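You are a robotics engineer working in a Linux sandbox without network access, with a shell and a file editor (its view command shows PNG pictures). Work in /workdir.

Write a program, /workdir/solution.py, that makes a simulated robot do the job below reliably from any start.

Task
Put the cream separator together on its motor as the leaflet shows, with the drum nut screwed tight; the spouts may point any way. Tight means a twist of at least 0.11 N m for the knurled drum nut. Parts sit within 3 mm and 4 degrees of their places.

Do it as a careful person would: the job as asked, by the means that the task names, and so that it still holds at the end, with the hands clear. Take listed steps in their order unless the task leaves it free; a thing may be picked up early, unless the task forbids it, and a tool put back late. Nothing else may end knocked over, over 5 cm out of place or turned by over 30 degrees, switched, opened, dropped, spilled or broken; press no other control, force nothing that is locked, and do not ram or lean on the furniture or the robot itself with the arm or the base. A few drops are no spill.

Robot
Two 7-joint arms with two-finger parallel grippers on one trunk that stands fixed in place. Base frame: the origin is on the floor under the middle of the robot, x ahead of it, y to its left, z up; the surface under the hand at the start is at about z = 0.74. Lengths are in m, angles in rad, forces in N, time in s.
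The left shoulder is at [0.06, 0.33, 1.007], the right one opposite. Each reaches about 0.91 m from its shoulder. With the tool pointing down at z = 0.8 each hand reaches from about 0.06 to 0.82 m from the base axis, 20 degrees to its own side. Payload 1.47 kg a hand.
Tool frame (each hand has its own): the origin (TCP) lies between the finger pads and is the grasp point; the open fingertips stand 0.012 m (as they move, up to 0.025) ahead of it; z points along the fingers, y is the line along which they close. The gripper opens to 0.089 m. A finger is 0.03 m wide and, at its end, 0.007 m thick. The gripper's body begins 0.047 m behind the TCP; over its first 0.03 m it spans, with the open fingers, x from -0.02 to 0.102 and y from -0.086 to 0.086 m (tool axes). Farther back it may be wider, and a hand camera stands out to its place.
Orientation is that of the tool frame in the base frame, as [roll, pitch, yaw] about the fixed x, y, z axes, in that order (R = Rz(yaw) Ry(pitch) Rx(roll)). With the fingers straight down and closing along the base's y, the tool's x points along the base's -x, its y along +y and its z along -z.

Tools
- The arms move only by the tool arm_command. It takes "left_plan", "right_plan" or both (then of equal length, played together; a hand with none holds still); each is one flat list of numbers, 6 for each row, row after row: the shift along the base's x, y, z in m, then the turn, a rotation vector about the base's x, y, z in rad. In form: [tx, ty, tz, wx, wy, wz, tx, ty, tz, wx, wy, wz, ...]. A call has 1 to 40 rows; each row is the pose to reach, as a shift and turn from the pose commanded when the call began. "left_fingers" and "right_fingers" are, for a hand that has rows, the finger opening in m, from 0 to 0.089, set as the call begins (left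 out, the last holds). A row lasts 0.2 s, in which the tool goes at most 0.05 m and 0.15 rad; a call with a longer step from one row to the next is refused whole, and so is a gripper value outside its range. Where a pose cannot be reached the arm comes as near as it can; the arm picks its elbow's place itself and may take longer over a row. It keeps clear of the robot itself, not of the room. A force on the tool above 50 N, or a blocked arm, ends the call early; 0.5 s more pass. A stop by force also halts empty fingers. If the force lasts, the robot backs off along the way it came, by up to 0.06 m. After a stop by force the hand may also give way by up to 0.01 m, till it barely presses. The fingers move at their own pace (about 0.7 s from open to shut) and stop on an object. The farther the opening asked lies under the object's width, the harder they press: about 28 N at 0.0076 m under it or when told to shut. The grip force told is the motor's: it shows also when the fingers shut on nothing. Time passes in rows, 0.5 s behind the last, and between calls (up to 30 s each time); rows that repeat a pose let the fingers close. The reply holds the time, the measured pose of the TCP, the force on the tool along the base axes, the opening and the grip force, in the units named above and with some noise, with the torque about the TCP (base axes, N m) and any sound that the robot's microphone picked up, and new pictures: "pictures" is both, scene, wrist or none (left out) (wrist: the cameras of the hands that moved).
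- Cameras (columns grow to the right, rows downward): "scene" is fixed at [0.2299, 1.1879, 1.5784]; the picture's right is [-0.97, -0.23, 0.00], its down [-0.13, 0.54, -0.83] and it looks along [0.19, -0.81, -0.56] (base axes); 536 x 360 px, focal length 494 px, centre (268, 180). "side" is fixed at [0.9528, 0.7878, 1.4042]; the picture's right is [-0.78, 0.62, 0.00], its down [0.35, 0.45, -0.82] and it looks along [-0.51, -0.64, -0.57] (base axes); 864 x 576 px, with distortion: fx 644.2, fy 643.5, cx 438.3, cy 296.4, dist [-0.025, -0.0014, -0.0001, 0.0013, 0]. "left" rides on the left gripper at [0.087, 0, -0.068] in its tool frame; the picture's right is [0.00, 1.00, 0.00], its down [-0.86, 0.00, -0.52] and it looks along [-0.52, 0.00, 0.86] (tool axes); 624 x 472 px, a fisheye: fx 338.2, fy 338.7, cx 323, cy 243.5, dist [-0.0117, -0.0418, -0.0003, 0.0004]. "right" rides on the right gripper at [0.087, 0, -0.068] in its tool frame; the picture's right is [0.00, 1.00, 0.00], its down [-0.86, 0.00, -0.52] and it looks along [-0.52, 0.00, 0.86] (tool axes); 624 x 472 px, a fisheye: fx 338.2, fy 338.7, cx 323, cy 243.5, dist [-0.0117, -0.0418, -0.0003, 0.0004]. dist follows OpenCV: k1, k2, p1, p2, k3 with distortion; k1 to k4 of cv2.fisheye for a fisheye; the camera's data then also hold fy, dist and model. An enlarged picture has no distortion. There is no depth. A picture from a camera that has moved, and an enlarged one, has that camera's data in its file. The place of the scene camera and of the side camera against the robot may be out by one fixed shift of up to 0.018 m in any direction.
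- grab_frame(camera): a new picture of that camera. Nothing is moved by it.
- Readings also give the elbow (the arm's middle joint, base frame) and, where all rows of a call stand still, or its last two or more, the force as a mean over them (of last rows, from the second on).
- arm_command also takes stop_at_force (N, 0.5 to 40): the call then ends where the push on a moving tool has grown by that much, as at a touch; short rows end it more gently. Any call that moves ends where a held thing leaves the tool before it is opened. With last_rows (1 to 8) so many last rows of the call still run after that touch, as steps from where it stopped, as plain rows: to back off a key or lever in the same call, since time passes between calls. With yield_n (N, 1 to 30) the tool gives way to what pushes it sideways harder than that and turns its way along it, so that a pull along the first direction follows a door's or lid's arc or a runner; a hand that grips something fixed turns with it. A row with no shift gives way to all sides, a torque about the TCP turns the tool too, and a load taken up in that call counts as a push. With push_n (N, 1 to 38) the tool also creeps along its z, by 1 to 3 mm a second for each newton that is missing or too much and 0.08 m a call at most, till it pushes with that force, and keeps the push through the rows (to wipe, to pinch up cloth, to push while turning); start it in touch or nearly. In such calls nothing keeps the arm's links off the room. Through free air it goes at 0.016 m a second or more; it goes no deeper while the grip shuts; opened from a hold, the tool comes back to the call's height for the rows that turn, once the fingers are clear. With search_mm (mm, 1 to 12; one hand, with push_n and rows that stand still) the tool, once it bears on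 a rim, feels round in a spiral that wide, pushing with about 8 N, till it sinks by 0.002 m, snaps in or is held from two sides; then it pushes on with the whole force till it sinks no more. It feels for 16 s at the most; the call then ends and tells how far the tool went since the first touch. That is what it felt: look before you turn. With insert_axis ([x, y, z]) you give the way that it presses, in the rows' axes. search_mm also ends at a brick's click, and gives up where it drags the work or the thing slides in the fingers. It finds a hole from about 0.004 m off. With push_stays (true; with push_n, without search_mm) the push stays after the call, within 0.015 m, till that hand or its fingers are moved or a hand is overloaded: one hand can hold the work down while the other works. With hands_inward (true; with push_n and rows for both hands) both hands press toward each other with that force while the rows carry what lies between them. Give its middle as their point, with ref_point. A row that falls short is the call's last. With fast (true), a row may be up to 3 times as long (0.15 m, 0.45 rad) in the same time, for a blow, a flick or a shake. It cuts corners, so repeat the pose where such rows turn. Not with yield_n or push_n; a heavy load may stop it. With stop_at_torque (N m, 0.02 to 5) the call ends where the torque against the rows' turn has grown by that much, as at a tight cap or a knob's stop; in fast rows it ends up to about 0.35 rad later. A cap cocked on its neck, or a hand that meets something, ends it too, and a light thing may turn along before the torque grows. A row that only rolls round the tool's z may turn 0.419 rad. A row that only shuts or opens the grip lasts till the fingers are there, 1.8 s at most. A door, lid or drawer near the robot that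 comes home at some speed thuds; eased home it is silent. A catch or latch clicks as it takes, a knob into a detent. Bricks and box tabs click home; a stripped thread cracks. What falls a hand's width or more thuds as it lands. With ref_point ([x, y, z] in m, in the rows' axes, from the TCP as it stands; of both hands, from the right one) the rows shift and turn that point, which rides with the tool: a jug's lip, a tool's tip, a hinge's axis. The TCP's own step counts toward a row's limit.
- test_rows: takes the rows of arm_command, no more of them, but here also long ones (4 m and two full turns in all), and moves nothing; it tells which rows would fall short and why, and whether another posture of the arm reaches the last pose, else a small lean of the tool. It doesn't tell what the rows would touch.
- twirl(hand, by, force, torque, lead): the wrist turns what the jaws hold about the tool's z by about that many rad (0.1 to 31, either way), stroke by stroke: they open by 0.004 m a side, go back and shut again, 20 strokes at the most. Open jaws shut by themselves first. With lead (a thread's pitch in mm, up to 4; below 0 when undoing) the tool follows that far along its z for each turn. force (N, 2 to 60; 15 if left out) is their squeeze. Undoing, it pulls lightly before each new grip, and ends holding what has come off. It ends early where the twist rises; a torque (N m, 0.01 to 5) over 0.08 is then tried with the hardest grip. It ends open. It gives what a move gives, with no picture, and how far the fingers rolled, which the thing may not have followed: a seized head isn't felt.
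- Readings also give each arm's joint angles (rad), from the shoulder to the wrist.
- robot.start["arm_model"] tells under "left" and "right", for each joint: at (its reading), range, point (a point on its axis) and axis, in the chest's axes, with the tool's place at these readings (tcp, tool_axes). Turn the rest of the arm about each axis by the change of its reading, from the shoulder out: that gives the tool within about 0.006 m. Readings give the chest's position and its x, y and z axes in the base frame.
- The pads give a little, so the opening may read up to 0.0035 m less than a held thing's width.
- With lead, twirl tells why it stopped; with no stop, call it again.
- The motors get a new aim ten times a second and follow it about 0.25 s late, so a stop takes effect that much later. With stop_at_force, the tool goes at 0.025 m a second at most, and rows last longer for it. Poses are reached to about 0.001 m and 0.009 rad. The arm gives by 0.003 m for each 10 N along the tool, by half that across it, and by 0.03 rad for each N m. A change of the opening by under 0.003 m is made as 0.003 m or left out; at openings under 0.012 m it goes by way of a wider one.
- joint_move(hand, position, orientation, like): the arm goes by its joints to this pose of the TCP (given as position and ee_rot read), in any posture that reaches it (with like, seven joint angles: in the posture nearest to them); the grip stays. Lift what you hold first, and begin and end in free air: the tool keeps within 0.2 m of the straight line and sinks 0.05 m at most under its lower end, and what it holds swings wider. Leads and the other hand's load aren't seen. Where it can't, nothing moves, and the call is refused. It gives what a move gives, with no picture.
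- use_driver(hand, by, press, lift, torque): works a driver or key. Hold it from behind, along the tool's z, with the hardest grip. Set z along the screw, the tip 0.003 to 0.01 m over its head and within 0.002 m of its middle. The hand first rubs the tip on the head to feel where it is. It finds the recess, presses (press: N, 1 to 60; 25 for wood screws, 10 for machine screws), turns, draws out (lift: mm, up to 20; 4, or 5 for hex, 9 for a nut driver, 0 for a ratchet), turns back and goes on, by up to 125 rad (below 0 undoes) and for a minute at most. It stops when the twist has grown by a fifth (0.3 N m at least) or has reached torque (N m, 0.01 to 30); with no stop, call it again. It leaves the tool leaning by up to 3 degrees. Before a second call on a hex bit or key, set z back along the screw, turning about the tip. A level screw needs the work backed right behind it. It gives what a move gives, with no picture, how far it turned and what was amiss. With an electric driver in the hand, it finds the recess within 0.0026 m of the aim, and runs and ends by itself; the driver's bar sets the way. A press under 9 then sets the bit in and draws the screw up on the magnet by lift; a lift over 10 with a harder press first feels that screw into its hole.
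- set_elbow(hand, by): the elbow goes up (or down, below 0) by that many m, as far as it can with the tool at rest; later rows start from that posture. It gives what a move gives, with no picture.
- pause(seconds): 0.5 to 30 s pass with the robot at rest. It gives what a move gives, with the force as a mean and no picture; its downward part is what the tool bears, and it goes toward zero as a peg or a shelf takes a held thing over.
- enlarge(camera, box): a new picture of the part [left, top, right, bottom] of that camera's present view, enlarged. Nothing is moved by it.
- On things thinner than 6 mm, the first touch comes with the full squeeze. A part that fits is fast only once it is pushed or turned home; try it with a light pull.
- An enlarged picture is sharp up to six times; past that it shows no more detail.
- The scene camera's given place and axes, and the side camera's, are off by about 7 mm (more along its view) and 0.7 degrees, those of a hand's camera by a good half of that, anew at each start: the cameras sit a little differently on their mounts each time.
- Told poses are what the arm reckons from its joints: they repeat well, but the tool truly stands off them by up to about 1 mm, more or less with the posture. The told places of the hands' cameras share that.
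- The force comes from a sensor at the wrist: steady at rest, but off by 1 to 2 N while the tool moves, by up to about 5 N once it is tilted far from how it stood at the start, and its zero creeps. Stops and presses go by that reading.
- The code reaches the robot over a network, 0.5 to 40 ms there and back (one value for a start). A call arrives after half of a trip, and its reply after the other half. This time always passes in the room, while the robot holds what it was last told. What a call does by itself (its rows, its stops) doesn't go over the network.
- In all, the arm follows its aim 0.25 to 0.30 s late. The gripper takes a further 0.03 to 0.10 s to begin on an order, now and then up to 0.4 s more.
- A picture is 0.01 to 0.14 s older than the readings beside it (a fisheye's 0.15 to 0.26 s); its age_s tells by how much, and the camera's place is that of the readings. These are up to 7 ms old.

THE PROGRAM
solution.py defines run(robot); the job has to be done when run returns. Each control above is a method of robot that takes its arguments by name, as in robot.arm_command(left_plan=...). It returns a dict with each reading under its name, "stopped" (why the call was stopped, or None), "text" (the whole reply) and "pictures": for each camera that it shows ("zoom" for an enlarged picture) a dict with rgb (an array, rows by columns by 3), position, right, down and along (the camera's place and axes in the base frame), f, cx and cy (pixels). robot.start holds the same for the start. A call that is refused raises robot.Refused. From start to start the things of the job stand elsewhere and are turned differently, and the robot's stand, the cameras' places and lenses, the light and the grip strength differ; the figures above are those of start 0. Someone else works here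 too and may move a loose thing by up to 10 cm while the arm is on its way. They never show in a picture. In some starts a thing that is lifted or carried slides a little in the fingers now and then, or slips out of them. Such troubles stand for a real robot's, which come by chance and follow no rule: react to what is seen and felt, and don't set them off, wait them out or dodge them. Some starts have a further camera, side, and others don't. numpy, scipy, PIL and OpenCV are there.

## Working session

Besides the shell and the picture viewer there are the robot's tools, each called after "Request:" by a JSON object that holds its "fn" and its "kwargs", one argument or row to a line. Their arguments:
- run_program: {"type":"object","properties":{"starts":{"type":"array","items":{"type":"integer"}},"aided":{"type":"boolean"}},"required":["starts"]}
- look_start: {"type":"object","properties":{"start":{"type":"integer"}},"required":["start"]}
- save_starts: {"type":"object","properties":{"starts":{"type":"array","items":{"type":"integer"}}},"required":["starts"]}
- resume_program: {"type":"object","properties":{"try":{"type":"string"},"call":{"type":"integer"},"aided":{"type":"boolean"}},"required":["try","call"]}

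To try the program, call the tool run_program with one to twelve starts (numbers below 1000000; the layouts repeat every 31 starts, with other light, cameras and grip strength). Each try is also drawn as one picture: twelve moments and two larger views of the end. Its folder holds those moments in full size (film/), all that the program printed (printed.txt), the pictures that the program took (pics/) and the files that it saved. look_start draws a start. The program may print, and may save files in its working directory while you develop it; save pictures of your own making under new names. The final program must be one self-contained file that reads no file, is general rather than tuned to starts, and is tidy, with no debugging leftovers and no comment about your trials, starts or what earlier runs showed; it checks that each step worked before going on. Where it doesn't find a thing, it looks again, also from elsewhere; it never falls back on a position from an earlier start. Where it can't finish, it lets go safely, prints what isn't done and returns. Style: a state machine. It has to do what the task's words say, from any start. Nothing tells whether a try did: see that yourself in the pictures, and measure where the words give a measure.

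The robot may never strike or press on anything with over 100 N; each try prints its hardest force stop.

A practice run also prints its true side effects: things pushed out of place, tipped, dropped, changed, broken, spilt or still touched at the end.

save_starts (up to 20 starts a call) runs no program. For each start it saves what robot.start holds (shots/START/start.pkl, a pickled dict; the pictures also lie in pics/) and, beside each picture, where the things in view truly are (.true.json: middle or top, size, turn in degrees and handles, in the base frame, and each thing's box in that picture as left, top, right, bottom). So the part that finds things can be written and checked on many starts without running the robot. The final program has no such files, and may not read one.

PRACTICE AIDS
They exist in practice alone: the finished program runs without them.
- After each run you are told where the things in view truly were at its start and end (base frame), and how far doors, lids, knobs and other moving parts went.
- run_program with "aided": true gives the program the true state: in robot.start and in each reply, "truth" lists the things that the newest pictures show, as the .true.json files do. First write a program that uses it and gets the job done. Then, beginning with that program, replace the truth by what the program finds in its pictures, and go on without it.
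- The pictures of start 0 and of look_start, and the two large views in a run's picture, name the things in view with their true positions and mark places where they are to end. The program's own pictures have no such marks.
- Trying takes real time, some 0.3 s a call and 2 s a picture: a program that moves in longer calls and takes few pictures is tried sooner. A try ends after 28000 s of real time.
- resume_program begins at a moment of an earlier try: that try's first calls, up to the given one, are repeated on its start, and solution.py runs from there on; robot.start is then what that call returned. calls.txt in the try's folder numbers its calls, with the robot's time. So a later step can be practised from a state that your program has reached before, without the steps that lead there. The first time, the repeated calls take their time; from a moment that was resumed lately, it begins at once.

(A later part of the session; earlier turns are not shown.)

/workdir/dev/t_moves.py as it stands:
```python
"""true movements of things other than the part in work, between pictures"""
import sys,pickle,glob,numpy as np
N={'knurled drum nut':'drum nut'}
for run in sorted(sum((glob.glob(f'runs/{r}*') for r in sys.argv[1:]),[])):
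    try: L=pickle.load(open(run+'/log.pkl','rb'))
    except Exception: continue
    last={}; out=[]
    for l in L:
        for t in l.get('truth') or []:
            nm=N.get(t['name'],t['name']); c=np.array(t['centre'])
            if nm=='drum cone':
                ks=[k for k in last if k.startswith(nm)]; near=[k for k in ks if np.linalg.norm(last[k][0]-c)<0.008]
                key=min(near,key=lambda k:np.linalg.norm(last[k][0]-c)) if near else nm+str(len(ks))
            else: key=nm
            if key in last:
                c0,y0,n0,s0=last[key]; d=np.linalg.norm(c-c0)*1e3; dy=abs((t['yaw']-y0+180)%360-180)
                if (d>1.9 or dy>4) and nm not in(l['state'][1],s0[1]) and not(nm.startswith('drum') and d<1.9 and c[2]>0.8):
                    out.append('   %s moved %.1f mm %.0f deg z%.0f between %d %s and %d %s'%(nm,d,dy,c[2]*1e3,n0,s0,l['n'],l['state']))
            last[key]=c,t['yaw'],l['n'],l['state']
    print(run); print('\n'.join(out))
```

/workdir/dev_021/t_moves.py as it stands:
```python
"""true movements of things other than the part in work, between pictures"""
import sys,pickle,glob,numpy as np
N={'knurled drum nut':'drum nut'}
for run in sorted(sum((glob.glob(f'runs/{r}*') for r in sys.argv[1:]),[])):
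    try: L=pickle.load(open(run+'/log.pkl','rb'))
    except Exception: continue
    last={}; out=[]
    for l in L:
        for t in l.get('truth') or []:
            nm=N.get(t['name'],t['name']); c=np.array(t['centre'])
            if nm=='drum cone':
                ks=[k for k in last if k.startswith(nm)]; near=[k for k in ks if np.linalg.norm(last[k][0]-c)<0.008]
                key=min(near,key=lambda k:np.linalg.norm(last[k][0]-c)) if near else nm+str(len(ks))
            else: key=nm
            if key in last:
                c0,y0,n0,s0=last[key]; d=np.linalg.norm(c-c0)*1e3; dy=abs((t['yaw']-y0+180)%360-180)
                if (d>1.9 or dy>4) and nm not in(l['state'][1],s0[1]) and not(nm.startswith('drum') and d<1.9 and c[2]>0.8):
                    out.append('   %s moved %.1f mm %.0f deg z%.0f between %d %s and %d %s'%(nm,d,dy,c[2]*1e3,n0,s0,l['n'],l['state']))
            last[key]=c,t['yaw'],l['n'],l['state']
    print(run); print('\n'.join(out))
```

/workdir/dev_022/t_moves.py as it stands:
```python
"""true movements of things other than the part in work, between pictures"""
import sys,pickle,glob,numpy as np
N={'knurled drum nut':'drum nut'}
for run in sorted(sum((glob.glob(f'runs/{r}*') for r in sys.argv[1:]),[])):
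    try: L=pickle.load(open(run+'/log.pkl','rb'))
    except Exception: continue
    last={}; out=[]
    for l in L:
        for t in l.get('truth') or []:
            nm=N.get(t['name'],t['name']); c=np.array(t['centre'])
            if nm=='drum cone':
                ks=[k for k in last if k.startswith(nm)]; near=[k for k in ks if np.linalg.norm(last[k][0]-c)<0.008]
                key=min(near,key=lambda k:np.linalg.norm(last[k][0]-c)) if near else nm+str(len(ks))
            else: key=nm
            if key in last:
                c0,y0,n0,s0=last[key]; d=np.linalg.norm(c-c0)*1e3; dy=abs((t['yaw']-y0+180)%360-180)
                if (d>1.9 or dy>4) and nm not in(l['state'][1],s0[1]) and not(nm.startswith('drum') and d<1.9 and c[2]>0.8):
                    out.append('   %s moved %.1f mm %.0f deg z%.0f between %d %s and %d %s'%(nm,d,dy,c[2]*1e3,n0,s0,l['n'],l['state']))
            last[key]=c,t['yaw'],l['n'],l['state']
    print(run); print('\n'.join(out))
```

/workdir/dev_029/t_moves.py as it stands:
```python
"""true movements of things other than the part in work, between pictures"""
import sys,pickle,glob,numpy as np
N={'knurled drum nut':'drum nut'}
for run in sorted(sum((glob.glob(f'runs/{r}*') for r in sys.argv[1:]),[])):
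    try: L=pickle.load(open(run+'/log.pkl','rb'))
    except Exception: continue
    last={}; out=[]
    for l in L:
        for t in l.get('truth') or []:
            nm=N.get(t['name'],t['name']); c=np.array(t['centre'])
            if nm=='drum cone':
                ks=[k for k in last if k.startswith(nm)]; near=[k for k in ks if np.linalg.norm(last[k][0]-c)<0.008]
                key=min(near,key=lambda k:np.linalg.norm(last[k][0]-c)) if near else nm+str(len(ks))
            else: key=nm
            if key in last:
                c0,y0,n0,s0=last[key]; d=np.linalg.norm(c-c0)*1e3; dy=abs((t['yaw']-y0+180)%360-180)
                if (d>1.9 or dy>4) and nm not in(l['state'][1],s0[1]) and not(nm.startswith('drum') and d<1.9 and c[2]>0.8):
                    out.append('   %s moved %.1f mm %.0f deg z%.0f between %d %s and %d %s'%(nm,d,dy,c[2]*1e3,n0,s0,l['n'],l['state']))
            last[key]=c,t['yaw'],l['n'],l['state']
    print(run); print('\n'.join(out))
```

Request:
{"fn": "run_program", "kwargs": {
  "starts": [131,169,136,133,140,142],
  "aided": true
}}

```text
start 131: the program ran to its end; ended at 1221 s after 719 calls; force stops 0; side effects: none; picture: runs/031_start131/film.png
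truly, at the start (base frame, m): drum base middle [0.421, 0.098, 0.778], turned -73.0 degrees; drum cone middle [0.525, 0.449, 0.752], turned 108.0 degrees; drum cone middle [0.513, 0.622, 0.752], turned 118.0 degrees; drum cone middle [0.602, 0.285, 0.752], turned 153.0 degrees; drum hood middle [0.764, 0.215, 0.768], turned 87.0 degrees; skim milk spout middle [0.702, 0.499, 0.756], turned 51.0 degrees; cream spout middle [0.452, -0.105, 0.756], turned -106.0 degrees; float chamber middle [0.54, -0.318, 0.757], turned 148.0 degrees; float middle [0.61, -0.032, 0.746], turned -101.0 degrees; milk hopper middle [0.724, -0.176, 0.769], turned -4.0 degrees; hopper plug middle [0.48, 0.19, 0.772], turned -16.0 degrees; knurled drum nut middle [0.414, 0.197, 0.746], turned 142.0 degrees; round block middle [0.685, -0.03, 0.75], turned -90.0 degrees
truly, at the end (base frame, m): drum base middle [0.586, 0.125, 0.842], turned -79.0 degrees; drum cone middle [0.586, 0.126, 0.836], turned 92.0 degrees; drum cone middle [0.586, 0.126, 0.846], turned 84.0 degrees; drum cone middle [0.586, 0.126, 0.826], turned 139.0 degrees; drum hood middle [0.586, 0.126, 0.84], turned 61.0 degrees; skim milk spout middle [0.607, 0.15, 0.842], turned 49.0 degrees; cream spout middle [0.565, 0.112, 0.868], turned -149.0 degrees; float chamber middle [0.586, 0.125, 0.895], turned 170.0 degrees; float middle [0.585, 0.126, 0.894], turned -142.0 degrees; milk hopper middle [0.586, 0.126, 0.935], turned 6.0 degrees; hopper plug middle [0.586, 0.126, 0.948], turned -88.0 degrees; knurled drum nut middle [0.586, 0.125, 0.875], turned -73.0 degrees
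seat: PRETEND upside down
NUT true [435. 326.] foot 740 tilt 0 yaw 128.0
the drum nut has to be stood elsewhere first
REFUSED [230] joint_move was refused: it found no way there; nothing moved
NUT true [434. 372.] foot 735 tilt 90 yaw 43.0
seek: drum nut [430.3 376.1 754. ] tilt 90.3 sc 0.77 [435. 371. 754.] true [434. 372.] foot 735 tilt 90 yaw 43.0
the drum nut has to be stood elsewhere first
REFUSED [284] joint_move was refused: it found no way there; nothing moved
seat: the nut slides past the thread, so it is upside down
NUT true [434. 326.] foot 740 tilt 180 yaw -85.0
the drum nut has to be stood elsewhere first
REFUSED [358] joint_move was refused: it found no way there; nothing moved
NUT true [428. 324.] foot 735 tilt 90 yaw -21.0
seek: drum nut [431.4 328.9 753.8] tilt 91.0 sc 0.77 [429. 323. 754.] true [428. 324.] foot 735 tilt 90 yaw -21.0
the drum nut has to be stood elsewhere first
REFUSED [413] joint_move was refused: it found no way there; nothing moved
REFUSED [422] joint_move was refused: it found no way there; nothing moved
   [443 arm_command stopped: stopped in row 5 (left hand): the held thing left the tool; the commanded pose is now the measured one]
grip: stopped in row 5 (left hand): the held thing left the tool; the commanded pose is now the measured one
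NUT true [415. 321.] foot 740 tilt 0 yaw 45.0
END t 1221 cpu 227 mem 308

start 169: the program ran to its end; ended at 1094 s after 627 calls; force stops 0; side effects: none; picture: runs/031_start169/film.png
truly, at the start (base frame, m): drum base middle [0.54, 0.529, 0.778], turned -110.0 degrees; drum cone middle [0.81, 0.137, 0.752], turned -6.0 degrees; drum cone middle [0.474, 0.396, 0.752], turned -88.0 degrees; drum cone middle [0.746, 0.238, 0.752], turned 20.0 degrees; drum hood middle [0.805, 0.007, 0.768], turned -77.0 degrees; skim milk spout middle [0.757, 0.37, 0.756], turned -176.0 degrees; cream spout middle [0.484, -0.024, 0.756], turned 114.0 degrees; float chamber middle [0.483, -0.225, 0.757], turned -165.0 degrees; float middle [0.628, -0.099, 0.746], turned -122.0 degrees; milk hopper middle [0.683, -0.259, 0.769], turned 109.0 degrees; hopper plug middle [0.541, 0.142, 0.772], turned -58.0 degrees; knurled drum nut middle [0.654, 0.483, 0.746], turned -99.0 degrees
truly, at the end (base frame, m): drum base middle [0.635, 0.076, 0.842], turned -143.0 degrees; drum cone middle [0.636, 0.076, 0.826], turned -36.0 degrees; drum cone middle [0.636, 0.076, 0.846], turned -106.0 degrees; drum cone middle [0.636, 0.076, 0.836], turned 0.0 degrees; drum hood middle [0.636, 0.076, 0.84], turned -98.0 degrees; skim milk spout middle [0.646, 0.106, 0.842], turned 68.0 degrees; cream spout middle [0.655, 0.086, 0.868], turned 29.0 degrees; float chamber middle [0.635, 0.075, 0.895], turned -161.0 degrees; float middle [0.635, 0.075, 0.894], turned -124.0 degrees; milk hopper middle [0.636, 0.076, 0.935], turned 121.0 degrees; hopper plug middle [0.503, 0.34, 0.75], turned 115.0 degrees; knurled drum nut middle [0.635, 0.076, 0.875], turned 16.0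 degrees; round block middle [0.735, -0.08, 0.75], turned -90.0 degrees; separator leaflet middle [0.991, 0.112, 0.873], turned -84.0 degrees
seat: PRETEND upside down
NUT true [525. 315.] foot 740 tilt 0 yaw -98.0
the drum nut has to be stood elsewhere first
REFUSED [233] joint_move was refused: it found no way there; nothing moved
NUT true [524. 309.] foot 733 tilt 90 yaw -38.0
seek: drum nut [526.9 314.7 753.9] tilt 90.1 sc 0.80 [523. 310. 754.] true [524. 309.] foot 733 tilt 90 yaw -38.0
the drum nut has to be stood elsewhere first
REFUSED [285] joint_move was refused: it found no way there; nothing moved
seat: the nut slides past the thread, so it is upside down
NUT 
the drum nut has to be stood elsewhere first
NUT true [517. 313.] foot 733 tilt 90 yaw 55.0
seek: drum nut [510.7 317.4 753.8] tilt 90.1 sc 0.80 [516. 314. 754.] true [517. 313.] foot 733 tilt 90 yaw 55.0
the drum nut has to be stood elsewhere first
REFUSED [408] joint_move was refused: it found no way there; nothing moved
approach: the hopper plug is not under the hand
survey: the right arm finds no clear way
survey: the right arm finds no clear way
survey: the right arm finds no clear way
survey: the right arm finds no clear way
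survey: the right arm finds no clear way
survey: the right arm finds no clear way
survey: the right arm finds no clear way
survey: the right arm finds no clear way
survey: the right arm finds no clear way
survey: the right arm finds no clear way
finish: the right arm finds no clear way
Not done: hopper plug
END t 1094 cpu 211 mem 290

start 136: the program ran to its end; ended at 3052 s after 611 calls; force stops 1, the hardest at 50 N; side effects: none; picture: runs/031_start136/film.png
truly, at the start (base frame, m): drum base middle [0.385, 0.111, 0.778], turned 146.0 degrees; drum cone middle [0.529, 0.452, 0.752], turned -29.0 degrees; drum cone middle [0.433, 0.394, 0.752], turned -83.0 degrees; drum cone middle [0.526, 0.184, 0.752], turned -93.0 degrees; drum hood middle [0.541, -0.141, 0.768], turned 34.0 degrees; skim milk spout middle [0.701, 0.371, 0.756], turned 96.0 degrees; cream spout middle [0.414, -0.149, 0.756], turned 87.0 degrees; float chamber middle [0.402, -0.404, 0.757], turned -104.0 degrees; float middle [0.634, 0.157, 0.746], turned -1.0 degrees; milk hopper middle [0.609, -0.325, 0.769], turned -67.0 degrees; hopper plug middle [0.393, -0.018, 0.772], turned -44.0 degrees; knurled drum nut middle [0.511, 0.346, 0.746], turned -129.0 degrees; separator leaflet middle [0.808, 0.025, 0.873], turned -89.0 degrees; round block middle [0.635, -0.13, 0.75], turned -90.0 degrees
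truly, at the end (base frame, m): drum base middle [0.536, 0.025, 0.842], turned 140.0 degrees; drum cone middle [0.536, 0.026, 0.846], turned -49.0 degrees; drum cone middle [0.536, 0.026, 0.836], turned -96.0 degrees; drum cone middle [0.536, 0.026, 0.826], turned -99.0 degrees; drum hood middle [0.536, 0.026, 0.84], turned 20.0 degrees; skim milk spout middle [0.701, 0.371, 0.756], turned 96.0 degrees; cream spout middle [0.414, -0.149, 0.756], turned 87.0 degrees; float chamber middle [0.402, -0.404, 0.757], turned -104.0 degrees; float middle [0.634, 0.157, 0.746], turned -1.0 degrees; milk hopper middle [0.609, -0.325, 0.769], turned -67.0 degrees; hopper plug middle [0.393, -0.018, 0.772], turned -44.0 degrees; knurled drum nut middle [0.536, 0.026, 0.875], turned 53.0 degrees; round block middle [0.635, -0.13, 0.75], turned -90.0 degrees
seat: PRETEND upside down
NUT true [426. 267.] foot 740 tilt 0 yaw -123.0
the drum nut has to be stood elsewhere first
REFUSED [231] joint_move was refused: it found no way there; nothing moved
NUT true [427. 314.] foot 740 tilt 90 yaw -144.0
seek: drum nut [423.9 317.7 753.3] tilt 90.7 sc 0.82 [428. 312. 753.] true [427. 314.] foot 740 tilt 90 yaw -144.0
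the drum nut has to be stood elsewhere first
REFUSED [290] joint_move was refused: it found no way there; nothing moved
   [345 twirl stopped: the force on the tool passed its limit at 50 N (the readings are from after the stop); the commanded pose is now the measured one]
the nut is not tight yet
the nut is not tight yet
the nut is not tight yet
the nut is not tight yet
the nut is not tight yet
the nut is not tight yet
the nut is not tight yet
check: the nut is not tight yet
Not done: drum nut, skim milk spout, cream spout, float chamber, float, milk hopper, hopper plug
END t 3052 cpu 122 mem 289

start 133: the program ran to its end; ended at 1161 s after 724 calls; force stops 0; side effects: none; picture: runs/031_start133/film.png
truly, at the start (base frame, m): drum base middle [0.335, 0.08, 0.778], turned -38.0 degrees; drum cone middle [0.337, 0.283, 0.752], turned 23.0 degrees; drum cone middle [0.425, 0.417, 0.752], turned -144.0 degrees; drum cone middle [0.629, 0.091, 0.752], turned -93.0 degrees; drum hood middle [0.455, 0.228, 0.768], turned -54.0 degrees; skim milk spout middle [0.592, 0.407, 0.756], turned 61.0 degrees; cream spout middle [0.284, -0.156, 0.756], turned -126.0 degrees; float chamber middle [0.343, -0.439, 0.757], turned 179.0 degrees; float middle [0.466, -0.125, 0.746], turned -93.0 degrees; milk hopper middle [0.53, -0.267, 0.769], turned -108.0 degrees; hopper plug middle [0.547, 0.101, 0.772], turned 83.0 degrees; knurled drum nut middle [0.622, 0.207, 0.746], turned -7.0 degrees; round block middle [0.585, -0.13, 0.75], turned -90.0 degrees; separator leaflet middle [0.805, 0.057, 0.873], turned -96.0 degrees
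truly, at the end (base frame, m): drum base middle [0.486, 0.025, 0.842], turned -49.0 degrees; drum cone middle [0.485, 0.025, 0.836], turned -3.0 degrees; drum cone middle [0.485, 0.025, 0.846], turned -178.0 degrees; drum cone middle [0.486, 0.025, 0.826], turned -114.0 degrees; drum hood middle [0.486, 0.025, 0.84], turned -77.0 degrees; skim milk spout middle [0.505, 0.052, 0.842], turned 54.0 degrees; cream spout middle [0.462, 0.016, 0.868], turned -158.0 degrees; float chamber middle [0.484, 0.026, 0.895], turned -172.0 degrees; float middle [0.484, 0.026, 0.894], turned -28.0 degrees; milk hopper middle [0.483, 0.027, 0.935], turned -110.0 degrees; hopper plug middle [0.484, 0.027, 0.949], turned 81.0 degrees; knurled drum nut middle [0.486, 0.025, 0.875], turned -36.0 degrees; round block middle [0.585, -0.13, 0.75], turned -90.0 degrees
seat: PRETEND upside down
NUT true [375. 224.] foot 740 tilt 0 yaw -13.0
the drum nut has to be stood elsewhere first
REFUSED [231] joint_move was refused: it found no way there; nothing moved
NUT true [341. 269.] foot 733 tilt 90 yaw 8.0
seek: drum nut [339.1 275.6 754.4] tilt 90.0 sc 0.74 [340. 269. 754.] true [341. 269.] foot 733 tilt 90 yaw 8.0
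the drum nut has to be stood elsewhere first
REFUSED [284] joint_move was refused: it found no way there; nothing moved
seat: the nut slides past the thread, so it is upside down
NUT true [335. 224.] foot 740 tilt 180 yaw 34.0
the drum nut has to be stood elsewhere first
REFUSED [358] joint_move was refused: it found no way there; nothing moved
NUT true [336. 259.] foot 735 tilt 90 yaw -36.0
seek: drum nut [339.7 264.4 754.6] tilt 89.9 sc 0.71 [336. 259. 755.] true [336. 259.] foot 735 tilt 90 yaw -36.0
the drum nut has to be stood elsewhere first
REFUSED [412] joint_move was refused: it found no way there; nothing moved
the hopper plug has to be stood elsewhere first
END t 1161 cpu 197 mem 346

start 140: the program ran to its end; ended at 1177 s after 677 calls; force stops 0; side effects: none; picture: runs/031_start140/film.png
truly, at the start (base frame, m): drum base middle [0.508, 0.215, 0.778], turned 85.0 degrees; drum cone middle [0.529, 0.313, 0.752], turned -97.0 degrees; drum cone middle [0.481, 0.395, 0.752], turned -90.0 degrees; drum cone middle [0.593, 0.476, 0.752], turned -175.0 degrees; drum hood middle [0.772, 0.15, 0.768], turned 72.0 degrees; skim milk spout middle [0.756, 0.453, 0.756], turned 112.0 degrees; cream spout middle [0.506, -0.11, 0.756], turned 67.0 degrees; float chamber middle [0.542, -0.395, 0.757], turned -93.0 degrees; float middle [0.639, -0.081, 0.746], turned 88.0 degrees; milk hopper middle [0.727, -0.257, 0.769], turned 146.0 degrees; hopper plug middle [0.657, 0.226, 0.772], turned -19.0 degrees; knurled drum nut middle [0.649, 0.3, 0.746], turned -150.0 degrees; round block middle [0.735, -0.08, 0.75], turned -90.0 degrees
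truly, at the end (base frame, m): drum base middle [0.635, 0.075, 0.842], turned 62.0 degrees; drum cone middle [0.636, 0.076, 0.826], turned -111.0 degrees; drum cone middle [0.636, 0.076, 0.836], turned -102.0 degrees; drum cone middle [0.636, 0.076, 0.846], turned 161.0 degrees; drum hood middle [0.636, 0.076, 0.84], turned 46.0 degrees; skim milk spout middle [0.61, 0.099, 0.842], turned 135.0 degrees; cream spout middle [0.655, 0.086, 0.868], turned 27.0 degrees; float chamber middle [0.634, 0.076, 0.895], turned -66.0 degrees; float middle [0.635, 0.076, 0.894], turned 101.0 degrees; milk hopper middle [0.635, 0.076, 0.935], turned 157.0 degrees; hopper plug middle [0.636, 0.076, 0.948], turned 36.0 degrees; knurled drum nut middle [0.635, 0.075, 0.875], turned 24.0 degrees
seat: PRETEND upside down
NUT true [486. 275.] foot 740 tilt 0 yaw -138.0
the drum nut has to be stood elsewhere first
REFUSED [230] joint_move was refused: it found no way there; nothing moved
NUT true [487. 283.] foot 733 tilt 90 yaw 24.0
seek: drum nut [488.4 276.9 754.2] tilt 89.6 sc 0.80 [486. 283. 754.] true [487. 283.] foot 733 tilt 90 yaw 24.0
the drum nut has to be stood elsewhere first
seat: the nut slides past the thread, so it is upside down
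NUT true [486. 276.] foot 740 tilt 180 yaw -35.0
the drum nut has to be stood elsewhere first
REFUSED [353] joint_move was refused: it found no way there; nothing moved
NUT true [478. 315.] foot 733 tilt 90 yaw 40.0
seek: drum nut [472.3 320.6 754.1] tilt 90.9 sc 0.78 [477. 316. 754.] true [478. 315.] foot 733 tilt 90 yaw 40.0
the drum nut has to be stood elsewhere first
NUT true [486. 315.] foot 740 tilt 0 yaw 62.0
END t 1177 cpu 225 mem 309

start 142: the program ran to its end; ended at 1294 s after 743 calls; force stops 0; side effects: none; picture: runs/031_start142/film.png
truly, at the start (base frame, m): drum base middle [0.352, 0.594, 0.778], turned 2.0 degrees; drum cone middle [0.298, 0.362, 0.752], turned -88.0 degrees; drum cone middle [0.439, 0.278, 0.752], turned 118.0 degrees; drum cone middle [0.646, 0.216, 0.752], turned 34.0 degrees; drum hood middle [0.541, 0.34, 0.768], turned -172.0 degrees; skim milk spout middle [0.654, 0.554, 0.756], turned 70.0 degrees; cream spout middle [0.312, -0.044, 0.756], turned -55.0 degrees; float chamber middle [0.344, -0.224, 0.757], turned 95.0 degrees; float middle [0.665, 0.028, 0.746], turned -174.0 degrees; milk hopper middle [0.555, -0.25, 0.769], turned 48.0 degrees; hopper plug middle [0.509, -0.008, 0.772], turned 78.0 degrees; knurled drum nut middle [0.689, 0.319, 0.746], turned 66.0 degrees; round block middle [0.585, -0.03, 0.75], turned -90.0 degrees
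truly, at the end (base frame, m): drum base middle [0.486, 0.125, 0.842], turned 112.0 degrees; drum cone middle [0.486, 0.126, 0.846], turned -105.0 degrees; drum cone middle [0.486, 0.126, 0.826], turned 94.0 degrees; drum cone middle [0.486, 0.126, 0.836], turned 14.0 degrees; drum hood middle [0.486, 0.126, 0.84], turned 156.0 degrees; skim milk spout middle [0.502, 0.155, 0.842], turned 59.0 degrees; cream spout middle [0.509, 0.129, 0.868], turned 9.0 degrees; float chamber middle [0.485, 0.126, 0.895], turned 104.0 degrees; float middle [0.484, 0.125, 0.894], turned 139.0 degrees; milk hopper middle [0.485, 0.125, 0.935], turned 51.0 degrees; hopper plug middle [0.486, 0.125, 0.948], turned 90.0 degrees; knurled drum nut middle [0.486, 0.125, 0.875], turned -118.0 degrees; round block middle [0.585, -0.03, 0.75], turned -90.0 degrees
   [69 joint_move stopped: stopped (left hand): the held thing left the tool; the commanded pose is now the measured one]
carry: stopped (left hand): the held thing left the tool; the commanded pose is now the measured one
seek: drum base [444.6 620.3 774.7] tilt 111.7 sc 0.81 [478. 630. 761.] true [477. 630.] foot 707 tilt 112 yaw -128.0
the drum base has to be stood elsewhere first
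set_down: the drum base has left the fingers
seat: PRETEND upside down
NUT true [415. 365.] foot 740 tilt 0 yaw 72.0
the drum nut has to be stood elsewhere first
REFUSED [308] joint_move was refused: it found no way there; nothing moved
NUT true [407. 365.] foot 735 tilt 90 yaw 45.0
seek: drum nut [402.8 370.3 754.1] tilt 90.1 sc 0.78 [407. 366. 754.] true [407. 365.] foot 735 tilt 90 yaw 45.0
the drum nut has to be stood elsewhere first
NUT true [415. 365.] foot 740 tilt 180 yaw -13.0
seat: the nut slides past the thread, so it is upside down
NUT 
the drum nut has to be stood elsewhere first
REFUSED [445] joint_move was refused: it found no way there; nothing moved
NUT true [416. 359.] foot 733 tilt 90 yaw -32.0
seek: drum nut [420.2 365.4 754.3] tilt 90.2 sc 0.78 [417. 360. 754.] true [416. 359.] foot 733 tilt 90 yaw -32.0
the drum nut has to be stood elsewhere first
REFUSED [498] joint_move was refused: it found no way there; nothing moved
END t 1294 cpu 282 mem 303
```

```bash
cd /workdir && grep -n "== approach hopper plug" -B22 -A40 runs/031_start169/full.txt | cut -c1-200 | head -110; python3 dev/t_moves.py 031
```

```text
201-   held cream spout [633.7  77.2 911.9] tilt 0.4 sc 0.89 pipe 28 slid(tool) [-1.04  0.04  0.2 ] open 5.3 true [633.6  76.1] foot 912 tilt 0 yaw 29.0
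202-   let go at cream spout [634.1  75.3 852.3] tilt 0.2 sc 0.00 pipe 28 seat 852
203-   seen cream spout [633.7  75.  851.7] tilt 0.1 sc 0.86 pipe 28 err [-0.49 -0.9  -0.32] true [633.6  74.1] foot 852 tilt 0 yaw 29.0
204-   plan right lean 0.15 side 0 phi 0.5 0.6
205-== approach float chamber call 534 t 978 cpu 196
206-   found sc 0.79 float chamber [ 482.2 -225.1  739.8] tilt 0.0 sc 0.00 true [ 483. -225.] foot 740 tilt 0 yaw -165.0
207-   held float chamber [634.3  74.5 903.9] tilt 0.4 sc 0.79 slid(tool) [-0.05  0.62 -0.39] open 73.1 true [635.  75.] foot 903 tilt 0 yaw -161.0
208-   let go at float chamber [634.3  75.  878.2] tilt 0.0 sc 0.00 seat 878
209-   seen float chamber [634.5  75.1 878.1] tilt 0.1 sc 0.77 err [ 0.34 -0.06  0.13] true [635.  75.] foot 878 tilt 0 yaw -161.0
210-   plan left lean 0.15 side 0 phi -0.6 -0.7
211-== approach float call 557 t 1006 cpu 198
212-   found sc 0.86 float [627.  -98.4 739.9] tilt 0.0 sc 0.00 true [628. -99.] foot 740 tilt 0 yaw -122.0
213-   held float [634.7  76.8 932.5] tilt 0.1 sc 0.74 slid(tool) [-0.48 -0.56  0.12] open 56.8 true [635.  76.] foot 932 tilt 0 yaw -125.0
214-   let go at float [634.3  75.8 909.2] tilt 0.2 sc 0.00 seat 888
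215-   seen float [634.3  75.8 888. ] tilt 0.1 sc 0.87 err [ 0.11 -0.11 -0.02] true [635.  75.] foot 888 tilt 0 yaw -124.0
216-   plan right lean 0.15 side 0 phi 0.4 0.6
217-== approach milk hopper call 582 t 1038 cpu 201
218-   found sc 0.81 milk hopper [ 683.2 -259.   740.3] tilt 0.0 sc 0.00 true [ 683. -259.] foot 740 tilt 0 yaw 109.0
219-   held milk hopper [633.8  74.7 931.2] tilt 0.1 sc 0.85 slid(tool) [-1.78  0.23  2.1 ] open 22.1 true [635.  75.] foot 931 tilt 0 yaw 121.0
220-   let go at milk hopper [634.8  75.5 906. ] tilt 0.1 sc 0.00 seat 906
221-   seen milk hopper [634.7  75.8 906. ] tilt 0.0 sc 0.83 err [ 0.49  0.69 -0.  ] true [636.  76.] foot 906 tilt 0 yaw 121.0
222-   plan right lean -0.42 side 0 phi 2.6 3.0
223:== approach hopper plug call 606 t 1067 cpu 204
224-     locate sc 0.16 [-2.66 -9.31 -0.03] tilt 0.4
225-approach: the hopper plug is not under the hand
226-== recover hopper plug call 613 t 1079 cpu 205
227-== survey hopper plug call 614 t 1080 cpu 205
228-survey: the right arm finds no clear way
229-== recover hopper plug call 614 t 1080 cpu 205
230-== survey hopper plug call 615 t 1082 cpu 205
231-survey: the right arm finds no clear way
232-== recover hopper plug call 615 t 1082 cpu 206
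233-== survey hopper plug call 616 t 1083 cpu 206
234-survey: the right arm finds no clear way
235-== recover hopper plug call 616 t 1083 cpu 206
236-== survey hopper plug call 617 t 1085 cpu 206
237-survey: the right arm finds no clear way
238-== recover hopper plug call 617 t 1085 cpu 207
239-== survey hopper plug call 618 t 1086 cpu 207
240-survey: the right arm finds no clear way
241-== recover hopper plug call 618 t 1086 cpu 208
242-== survey hopper plug call 619 t 1087 cpu 208
243-survey: the right arm finds no clear way
244-== recover hopper plug call 619 t 1087 cpu 208
245-== survey hopper plug call 620 t 1089 cpu 208
246-survey: the right arm finds no clear way
247-== recover hopper plug call 620 t 1089 cpu 209
248-== survey hopper plug call 621 t 1090 cpu 209
249-survey: the right arm finds no clear way
250-== recover hopper plug call 621 t 1090 cpu 209
251-== survey hopper plug call 622 t 1091 cpu 209
252-survey: the right arm finds no clear way
253-== recover hopper plug call 622 t 1091 cpu 210
254-== survey hopper plug call 623 t 1093 cpu 210
255-survey: the right arm finds no clear way
256-== recover hopper plug call 623 t 1093 cpu 211
257-== finish hopper plug call 624 t 1094 cpu 211
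258-finish: the right arm finds no clear way
259-Not done: hopper plug
260-END t 1094 cpu 211 mem 290
runs/031_start131
   drum cone moved 2.2 mm 15 deg z826 between 473 ('seat', 'drum nut') and 508 ('check', 'drum nut')
runs/031_start133
   milk hopper moved 2.2 mm 0 deg z935 between 713 ('centre', 'hopper plug') and 719 ('check', 'hopper plug')
runs/031_start136

runs/031_start140
   skim milk spout moved 2.2 mm 2 deg z842 between 553 ('centre', 'float chamber') and 559 ('check', 'float chamber')
   milk hopper moved 2.0 mm 0 deg z935 between 643 ('press', 'hopper plug') and 674 ('check', 'hopper plug')
runs/031_start142

runs/031_start169
   hopper plug moved 196.4 mm 174 deg z750 between 418 ('set_down', 'drum nut') and 442 ('approach', 'drum nut')
   hopper plug moved 6.7 mm 1 deg z750 between 443 ('approach', 'drum nut') and 447 ('grip', 'drum nut')
```

```bash
cd /workdir && grep -n "REFUSED \[290" -A48 runs/031_start136/full.txt | cut -c1-230; echo; grep -h "trace" runs/031_start1{31,36,69}/full.txt | cut -c1-150 | head -60
```

```text
110:REFUSED [290] joint_move was refused: it found no way there; nothing moved
111-   from [-0.707, 0.33, -0.024, 2.55, -1.822, -1.056, 0.297] [0.4173, 0.3228, 0.8848] to [-0.27  0.23  0.    2.35 -1.09  0.15 -0.1 ] [0.57 0.43 0.83]
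112-   trace left 291 [477. 350. 847.] off [0.7 0.7 0.1] 0.004 [-0.62  0.31  0.01  2.49 -1.65 -0.75  0.21]
113-   trace left 292 [525. 384. 827.] off [ 0.1 -0.7  0.3] 0.003 [-0.53  0.28  0.03  2.45 -1.45 -0.44  0.09]
114-   trace left 293 [557. 414. 822.] off [-0.2  0.9  0.5] 0.005 [-0.44  0.26  0.05  2.36 -1.44 -0.14  0.15]
115-   trace left 294 [569. 433. 827.] off [ 0.2 -0.8 -0.1] 0.007 [-0.44  0.24  0.18  2.33 -1.14  0.19 -0.07]
116-   held drum nut [425.3 343.6 800.5] tilt 0.1 sc 0.80 slid(tool) [-0.46  0.51 -0.95] open 32.0 true [425. 346.] foot 801 tilt 180 yaw -139.0
117-   let go at drum nut [424.5 344.5 749.5] tilt 0.3 sc 0.00 seat 740
118-   plan left lean 0 side 0 phi 0.3 -0.3
119-== approach drum nut call 305 t 481 cpu 111
120-   found sc 0.87 drum nut [424.5 344.7 739.6] tilt 0.0 sc 0.00 
121-   held drum nut [534.2  23.1 901.3] tilt 0.3 sc 0.85 slid(tool) [-0.18  0.94 -0.18] open 32.0 true [535.  25.] foot 901 tilt 179 yaw -175.0
122-   let go at drum nut [535.5  23.  876.3] tilt 0.3 sc 0.00 seat 879
123-== tighten drum nut call 325 t 506 cpu 112
124-   [345 twirl stopped: the force on the tool passed its limit at 50 N (the readings are from after the stop); the commanded pose is now the measured one]
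125-   [345 twirl ['strokes: 4']]
126-   [347 twirl ['strokes: 5']]
127-   [349 twirl ['strokes: 5']]
128-   [351 twirl ['strokes: 5']]
129-   [353 twirl ['strokes: 6']]
130-   [355 twirl ['strokes: 6']]
131-   seen drum nut [534.9  22.9 869. ] tilt 0.6 sc 0.84 err [-0.01  0.12 -0.03] true [535.  25.] foot 869 tilt 180 yaw 159.0
132-the nut is not tight yet
133-== tighten drum nut call 360 t 826 cpu 113
134-   [379 twirl ['strokes: 5']]
135-   [381 twirl ['strokes: 5']]
136-   [383 twirl ['strokes: 5']]
137-   [385 twirl ['strokes: 6']]
138-   [387 twirl ['strokes: 6']]
139-   [389 twirl ['strokes: 5']]
140-   seen drum nut [535.   23.5 869.1] tilt 0.1 sc 0.85 err [0.03 0.73 0.09] true [535.  26.] foot 869 tilt 180 yaw -19.0
141-the nut is not tight yet
142-== tighten drum nut call 394 t 1140 cpu 114
143-   [414 twirl ['strokes: 5']]
144-   [416 twirl ['strokes: 5']]
145-   [418 twirl ['strokes: 5']]
146-   [420 twirl ['strokes: 6']]
147-   [422 twirl ['strokes: 6']]
148-   [424 twirl ['strokes: 5']]
149-   seen drum nut [535.   22.6 868.8] tilt 0.2 sc 0.85 err [ 0.12 -0.18 -0.17] true [536.  25.] foot 869 tilt 180 yaw 163.0
150-the nut is not tight yet
151-== tighten drum nut call 429 t 1455 cpu 115
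152-   [449 twirl ['strokes: 5']]
153-   [451 twirl ['strokes: 5']]
154-   [453 twirl ['strokes: 5']]
155-   [455 twirl ['strokes: 6']]
156-   [457 twirl ['strokes: 6']]
157-   [459 twirl ['strokes: 5']]
158-   seen drum nut [534.6  23.3 869.2] tilt 0.3 sc 0.85 err [-0.3   0.54  0.18] true [535.  26.] foot 869 tilt 180 yaw -15.0

   trace left 231 [511. 360. 876.] off [ 0.3  0.4 -0.4] 0.005 [-0.6   0.38 -0.01  2.31 -1.74 -0.86  0.29]
   trace left 232 [578. 397. 854.] off [-0.1 -0.3  0.6] 0.006 [-0.5   0.36  0.01  2.24 -1.58 -0.5   0.21]
   trace left 233 [621. 434. 850.] off [-0.4  0.1  0.3] 0.005 [-0.46  0.36  0.09  2.15 -1.55 -0.12  0.24]
   trace left 234 [636. 460. 856.] off [ 0.1 -0.7 -0.2] 0.007 [-0.44  0.34  0.2   2.12 -1.23  0.27 -0.01]
   trace left 285 [487. 413. 849.] off [ 0.2 -0.1 -0.4] 0.006 [-0.73  0.35  0.    2.4  -1.69 -0.77  0.25]
   trace left 286 [536. 447. 831.] off [ 0.3 -0.3  0.7] 0.007 [-0.64  0.32  0.03  2.37 -1.49 -0.44  0.13]
   trace left 287 [569. 475. 828.] off [-0.2 -0.4  0. ] 0.005 [-0.47  0.3  -0.02  2.3  -1.38 -0.17  0.1 ]
   trace left 288 [581. 490. 833.] off [-0.5  0.7 -0.9] 0.006 [-0.55  0.28  0.2   2.26 -1.19  0.2  -0.04]
   trace left 359 [494. 308. 840.] off [-0.2 -0.1 -0.4] 0.005 [ 0.62  0.46  0.    2.32  1.75 -0.86 -0.19]
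   trace left 360 [548. 293. 813.] off [0.4 0.4 0.9] 0.009 [ 0.5   0.43 -0.03  2.28  1.61 -0.52 -0.13]
   trace left 361 [587. 276. 804.] off [-0.5  0.1 -1.1] 0.003 [ 0.27  0.39  0.07  2.28  1.32 -0.24  0.1 ]
   trace left 362 [604. 266. 808.] off [0.5 0.2 0.6] 0.005 [ 0.2   0.35 -0.    2.23  1.23  0.11  0.14]
   trace left 414 [734. 542. 861.] off [-0.1 -1.  -0.1] 0.008 [-0.54  0.68  0.1   1.81 -0.85 -0.23 -1.07]
   trace left 415 [694. 425. 834.] off [-0.2  0.8  0.4] 0.005 [-1.26  1.07  1.01  1.97 -1.07  0.02 -1.41]
   trace left 416 [579. 346. 810.] off [ 0.5 -0.3 -0.3] 0.002 [-1.58  1.42  1.31  2.16 -0.76  0.61 -1.77]
   trace left 417 [438. 341. 818.] off [ 0.6 -0.4  0. ] 0.003 [-1.66  1.41  1.33  2.1  -0.42  1.29 -1.74]
   trace left 423 [750. 577. 907.] off [ 0.1 -0.3  1.2] 0.004 [-0.48  0.65  0.    1.72 -0.9  -0.19 -0.91]
   trace left 424 [714. 449. 858.] off [ 0.5 -0.2 -0.6] 0.004 [-1.2   0.99  0.94  1.9  -1.12 -0.04 -1.26]
   trace left 425 [592. 356. 816.] off [ 0.1 -0.5  0.6] 0.009 [-1.57  1.42  1.32  2.14 -0.78  0.6  -1.74]
   trace left 426 [439. 342. 818.] off [-0.4  0.  -1. ] 0.007 [-1.67  1.42  1.34  2.1  -0.43  1.3  -1.75]
   trace left 232 [489. 295. 871.] off [-0.2  0.7  0.2] 0.003 [-0.49  0.28  0.01  2.48 -1.62 -0.8   0.23]
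   trace left 233 [549. 327. 845.] off [ 0.6 -0.  -0.4] 0.007 [-0.39  0.27  0.04  2.41 -1.42 -0.44  0.09]
   trace left 234 [590. 358. 837.] off [-0.4 -0.1  0.2] 0.006 [-0.47  0.28  0.24  2.3  -1.44 -0.06  0.15]
   trace left 235 [606. 380. 841.] off [-0.4 -0.6  0.1] 0.005 [-0.41  0.28  0.31  2.24 -1.21  0.31 -0.  ]
   trace left 236 [597. 384. 852.] off [0.5 0.  0.9] 0.005 [-0.35  0.28  0.37  2.16 -1.02  0.65 -0.13]
   trace left 237 [563. 369. 868.] off [-0.2  0.7 -1.2] 0.005 [-0.27  0.28  0.42  2.08 -0.85  1.   -0.21]
   trace left 238 [508. 335. 888.] off [-0.7 -0.4 -0.3] 0.003 [-0.19  0.27  0.48  2.01 -0.67  1.33 -0.3 ]
   trace left 239 [438. 287. 920.] off [ 0.8 -0.   0.3] 0.005 [-0.12  0.28  0.53  1.93 -0.48  1.66 -0.39]
   trace left 240 [440. 287. 895.] off [-0.5  0.4 -0.1] 0.007 [-0.11  0.32  0.52  1.95 -0.51  1.62 -0.35]
   trace left 241 [441. 287. 870.] off [ 0.6 -0.5 -0.1] 0.008 [-0.14  0.37  0.56  1.97 -0.54  1.57 -0.32]
   trace left 242 [440. 287. 846.] off [-0.3  0.3  0.6] 0.007 [-0.13  0.41  0.54  1.98 -0.56  1.53 -0.28]
   trace left 243 [438. 287. 821.] off [-0.4 -0.5 -0.6] 0.004 [-0.12  0.46  0.53  2.   -0.58  1.48 -0.26]
   trace left 291 [477. 350. 847.] off [0.7 0.7 0.1] 0.004 [-0.62  0.31  0.01  2.49 -1.65 -0.75  0.21]
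   trace left 292 [525. 384. 827.] off [ 0.1 -0.7  0.3] 0.003 [-0.53  0.28  0.03  2.45 -1.45 -0.44  0.09]
   trace left 293 [557. 414. 822.] off [-0.2  0.9  0.5] 0.005 [-0.44  0.26  0.05  2.36 -1.44 -0.14  0.15]
   trace left 294 [569. 433. 827.] off [ 0.2 -0.8 -0.1] 0.007 [-0.44  0.24  0.18  2.33 -1.14  0.19 -0.07]
   trace left 234 [566. 277. 875.] off [-0.5  0.7 -0.2] 0.007 [ 0.5   0.31 -0.01  2.46  1.16 -0.67 -0.19]
   trace left 235 [607. 244. 847.] off [-0.1 -0.8 -0.3] 0.002 [ 0.37  0.34  0.02  2.31  1.07 -0.32 -0.1 ]
   trace left 236 [635. 218. 835.] off [0.2 1.  0.3] 0.005 [ 0.37  0.38 -0.08  2.16  1.07  0.05 -0.07]
   trace left 237 [647. 206. 836.] off [-0.1 -1.  -0.1] 0.002 [ 0.34  0.42 -0.17  2.02  0.94  0.41  0.08]
   trace left 286 [588. 273. 860.] off [0.3 0.5 0.6] 0.006 [ 0.53  0.52  0.01  2.09  1.65 -0.75 -0.41]
   trace left 287 [647. 244. 850.] off [ 0.3  0.2 -0.7] 0.009 [ 0.42  0.5   0.01  2.05  1.44 -0.42 -0.24]
   trace left 288 [683. 217. 851.] off [-1.   0.1  0.6] 0.009 [ 0.46  0.5  -0.13  1.96  1.47 -0.07 -0.28]
   trace left 289 [695. 201. 855.] off [-0.4 -0.4 -0.8] 0.008 [ 0.43  0.49 -0.22  1.92  1.24  0.28 -0.06]
   trace left 409 [546. 327. 838.] off [-0.3  0.  -0.1] 0.004 [ 0.06  0.12  0.09  2.5   1.09 -0.02  1.19]
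   trace left 410 [562. 328. 831.] off [0.2 0.3 0.4] 0.004 [ 0.9   0.32 -0.66  2.53  0.73 -0.24  1.29]
   trace left 411 [550. 322. 834.] off [ 0.5 -0.1 -0.2] 0.009 [ 1.52  0.79 -1.13  2.53  0.85 -0.1   1.11]
   trace left 412 [513. 303. 850.] off [-0.3 -0.9  0.6] 0.008 [ 1.92  1.3  -1.29  2.57  0.65  0.24  1.1 ]
   trace left 413 [513. 303. 842.] off [ 0.1  1.  -0.9] 0.005 [ 1.9   1.3  -1.26  2.57  0.67  0.22  1.11]
   trace left 414 [514. 303. 834.] off [0.3 0.1 0.2] 0.006 [ 1.89  1.32 -1.24  2.56  0.68  0.23  1.13]
   trace left 415 [513. 303. 826.] off [ 0.4 -0.4 -0.2] 0.009 [ 1.88  1.33 -1.21  2.55  0.68  0.21  1.14]
   trace left 416 [513. 303. 818.] off [-0.3 -0.5  0.3] 0.007 [ 1.87  1.32 -1.19  2.55  0.69  0.19  1.15]
   trace left 419 [513. 303. 826.] off [-0.3  0.4 -0.1] 0.001 [ 1.88  1.31 -1.22  2.56  0.69  0.2   1.13]
   trace left 420 [513. 303. 834.] off [ 0.3 -1.2  0.4] 0.007 [ 1.89  1.31 -1.24  2.56  0.68  0.23  1.13]
   trace left 421 [513. 303. 842.] off [-0.   1.5 -0.8] 0.001 [ 1.9   1.3  -1.26  2.57  0.67  0.21  1.11]
   trace left 422 [513. 303. 850.] off [-0.2 -0.5  0.5] 0.002 [ 1.92  1.29 -1.29  2.58  0.66  0.23  1.1 ]
   trace left 423 [513. 303. 850.] off [-0.5  0.  -0.3] 0.001 [ 1.92  1.29 -1.28  2.58  0.66  0.23  1.1 ]
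   trace left 424 [513. 303. 850.] off [0.9 0.2 0.5] 0.001 [ 1.91  1.29 -1.29  2.57  0.66  0.23  1.1 ]
   trace left 425 [514. 302. 850.] off [-0.6 -0.2 -0.5] 0.002 [ 1.92  1.3  -1.28  2.57  0.66  0.23  1.1 ]
   trace left 426 [514. 302. 850.] off [0.5 0.  0.6] 0.004 [ 1.91  1.3  -1.29  2.56  0.66  0.25  1.1 ]
```

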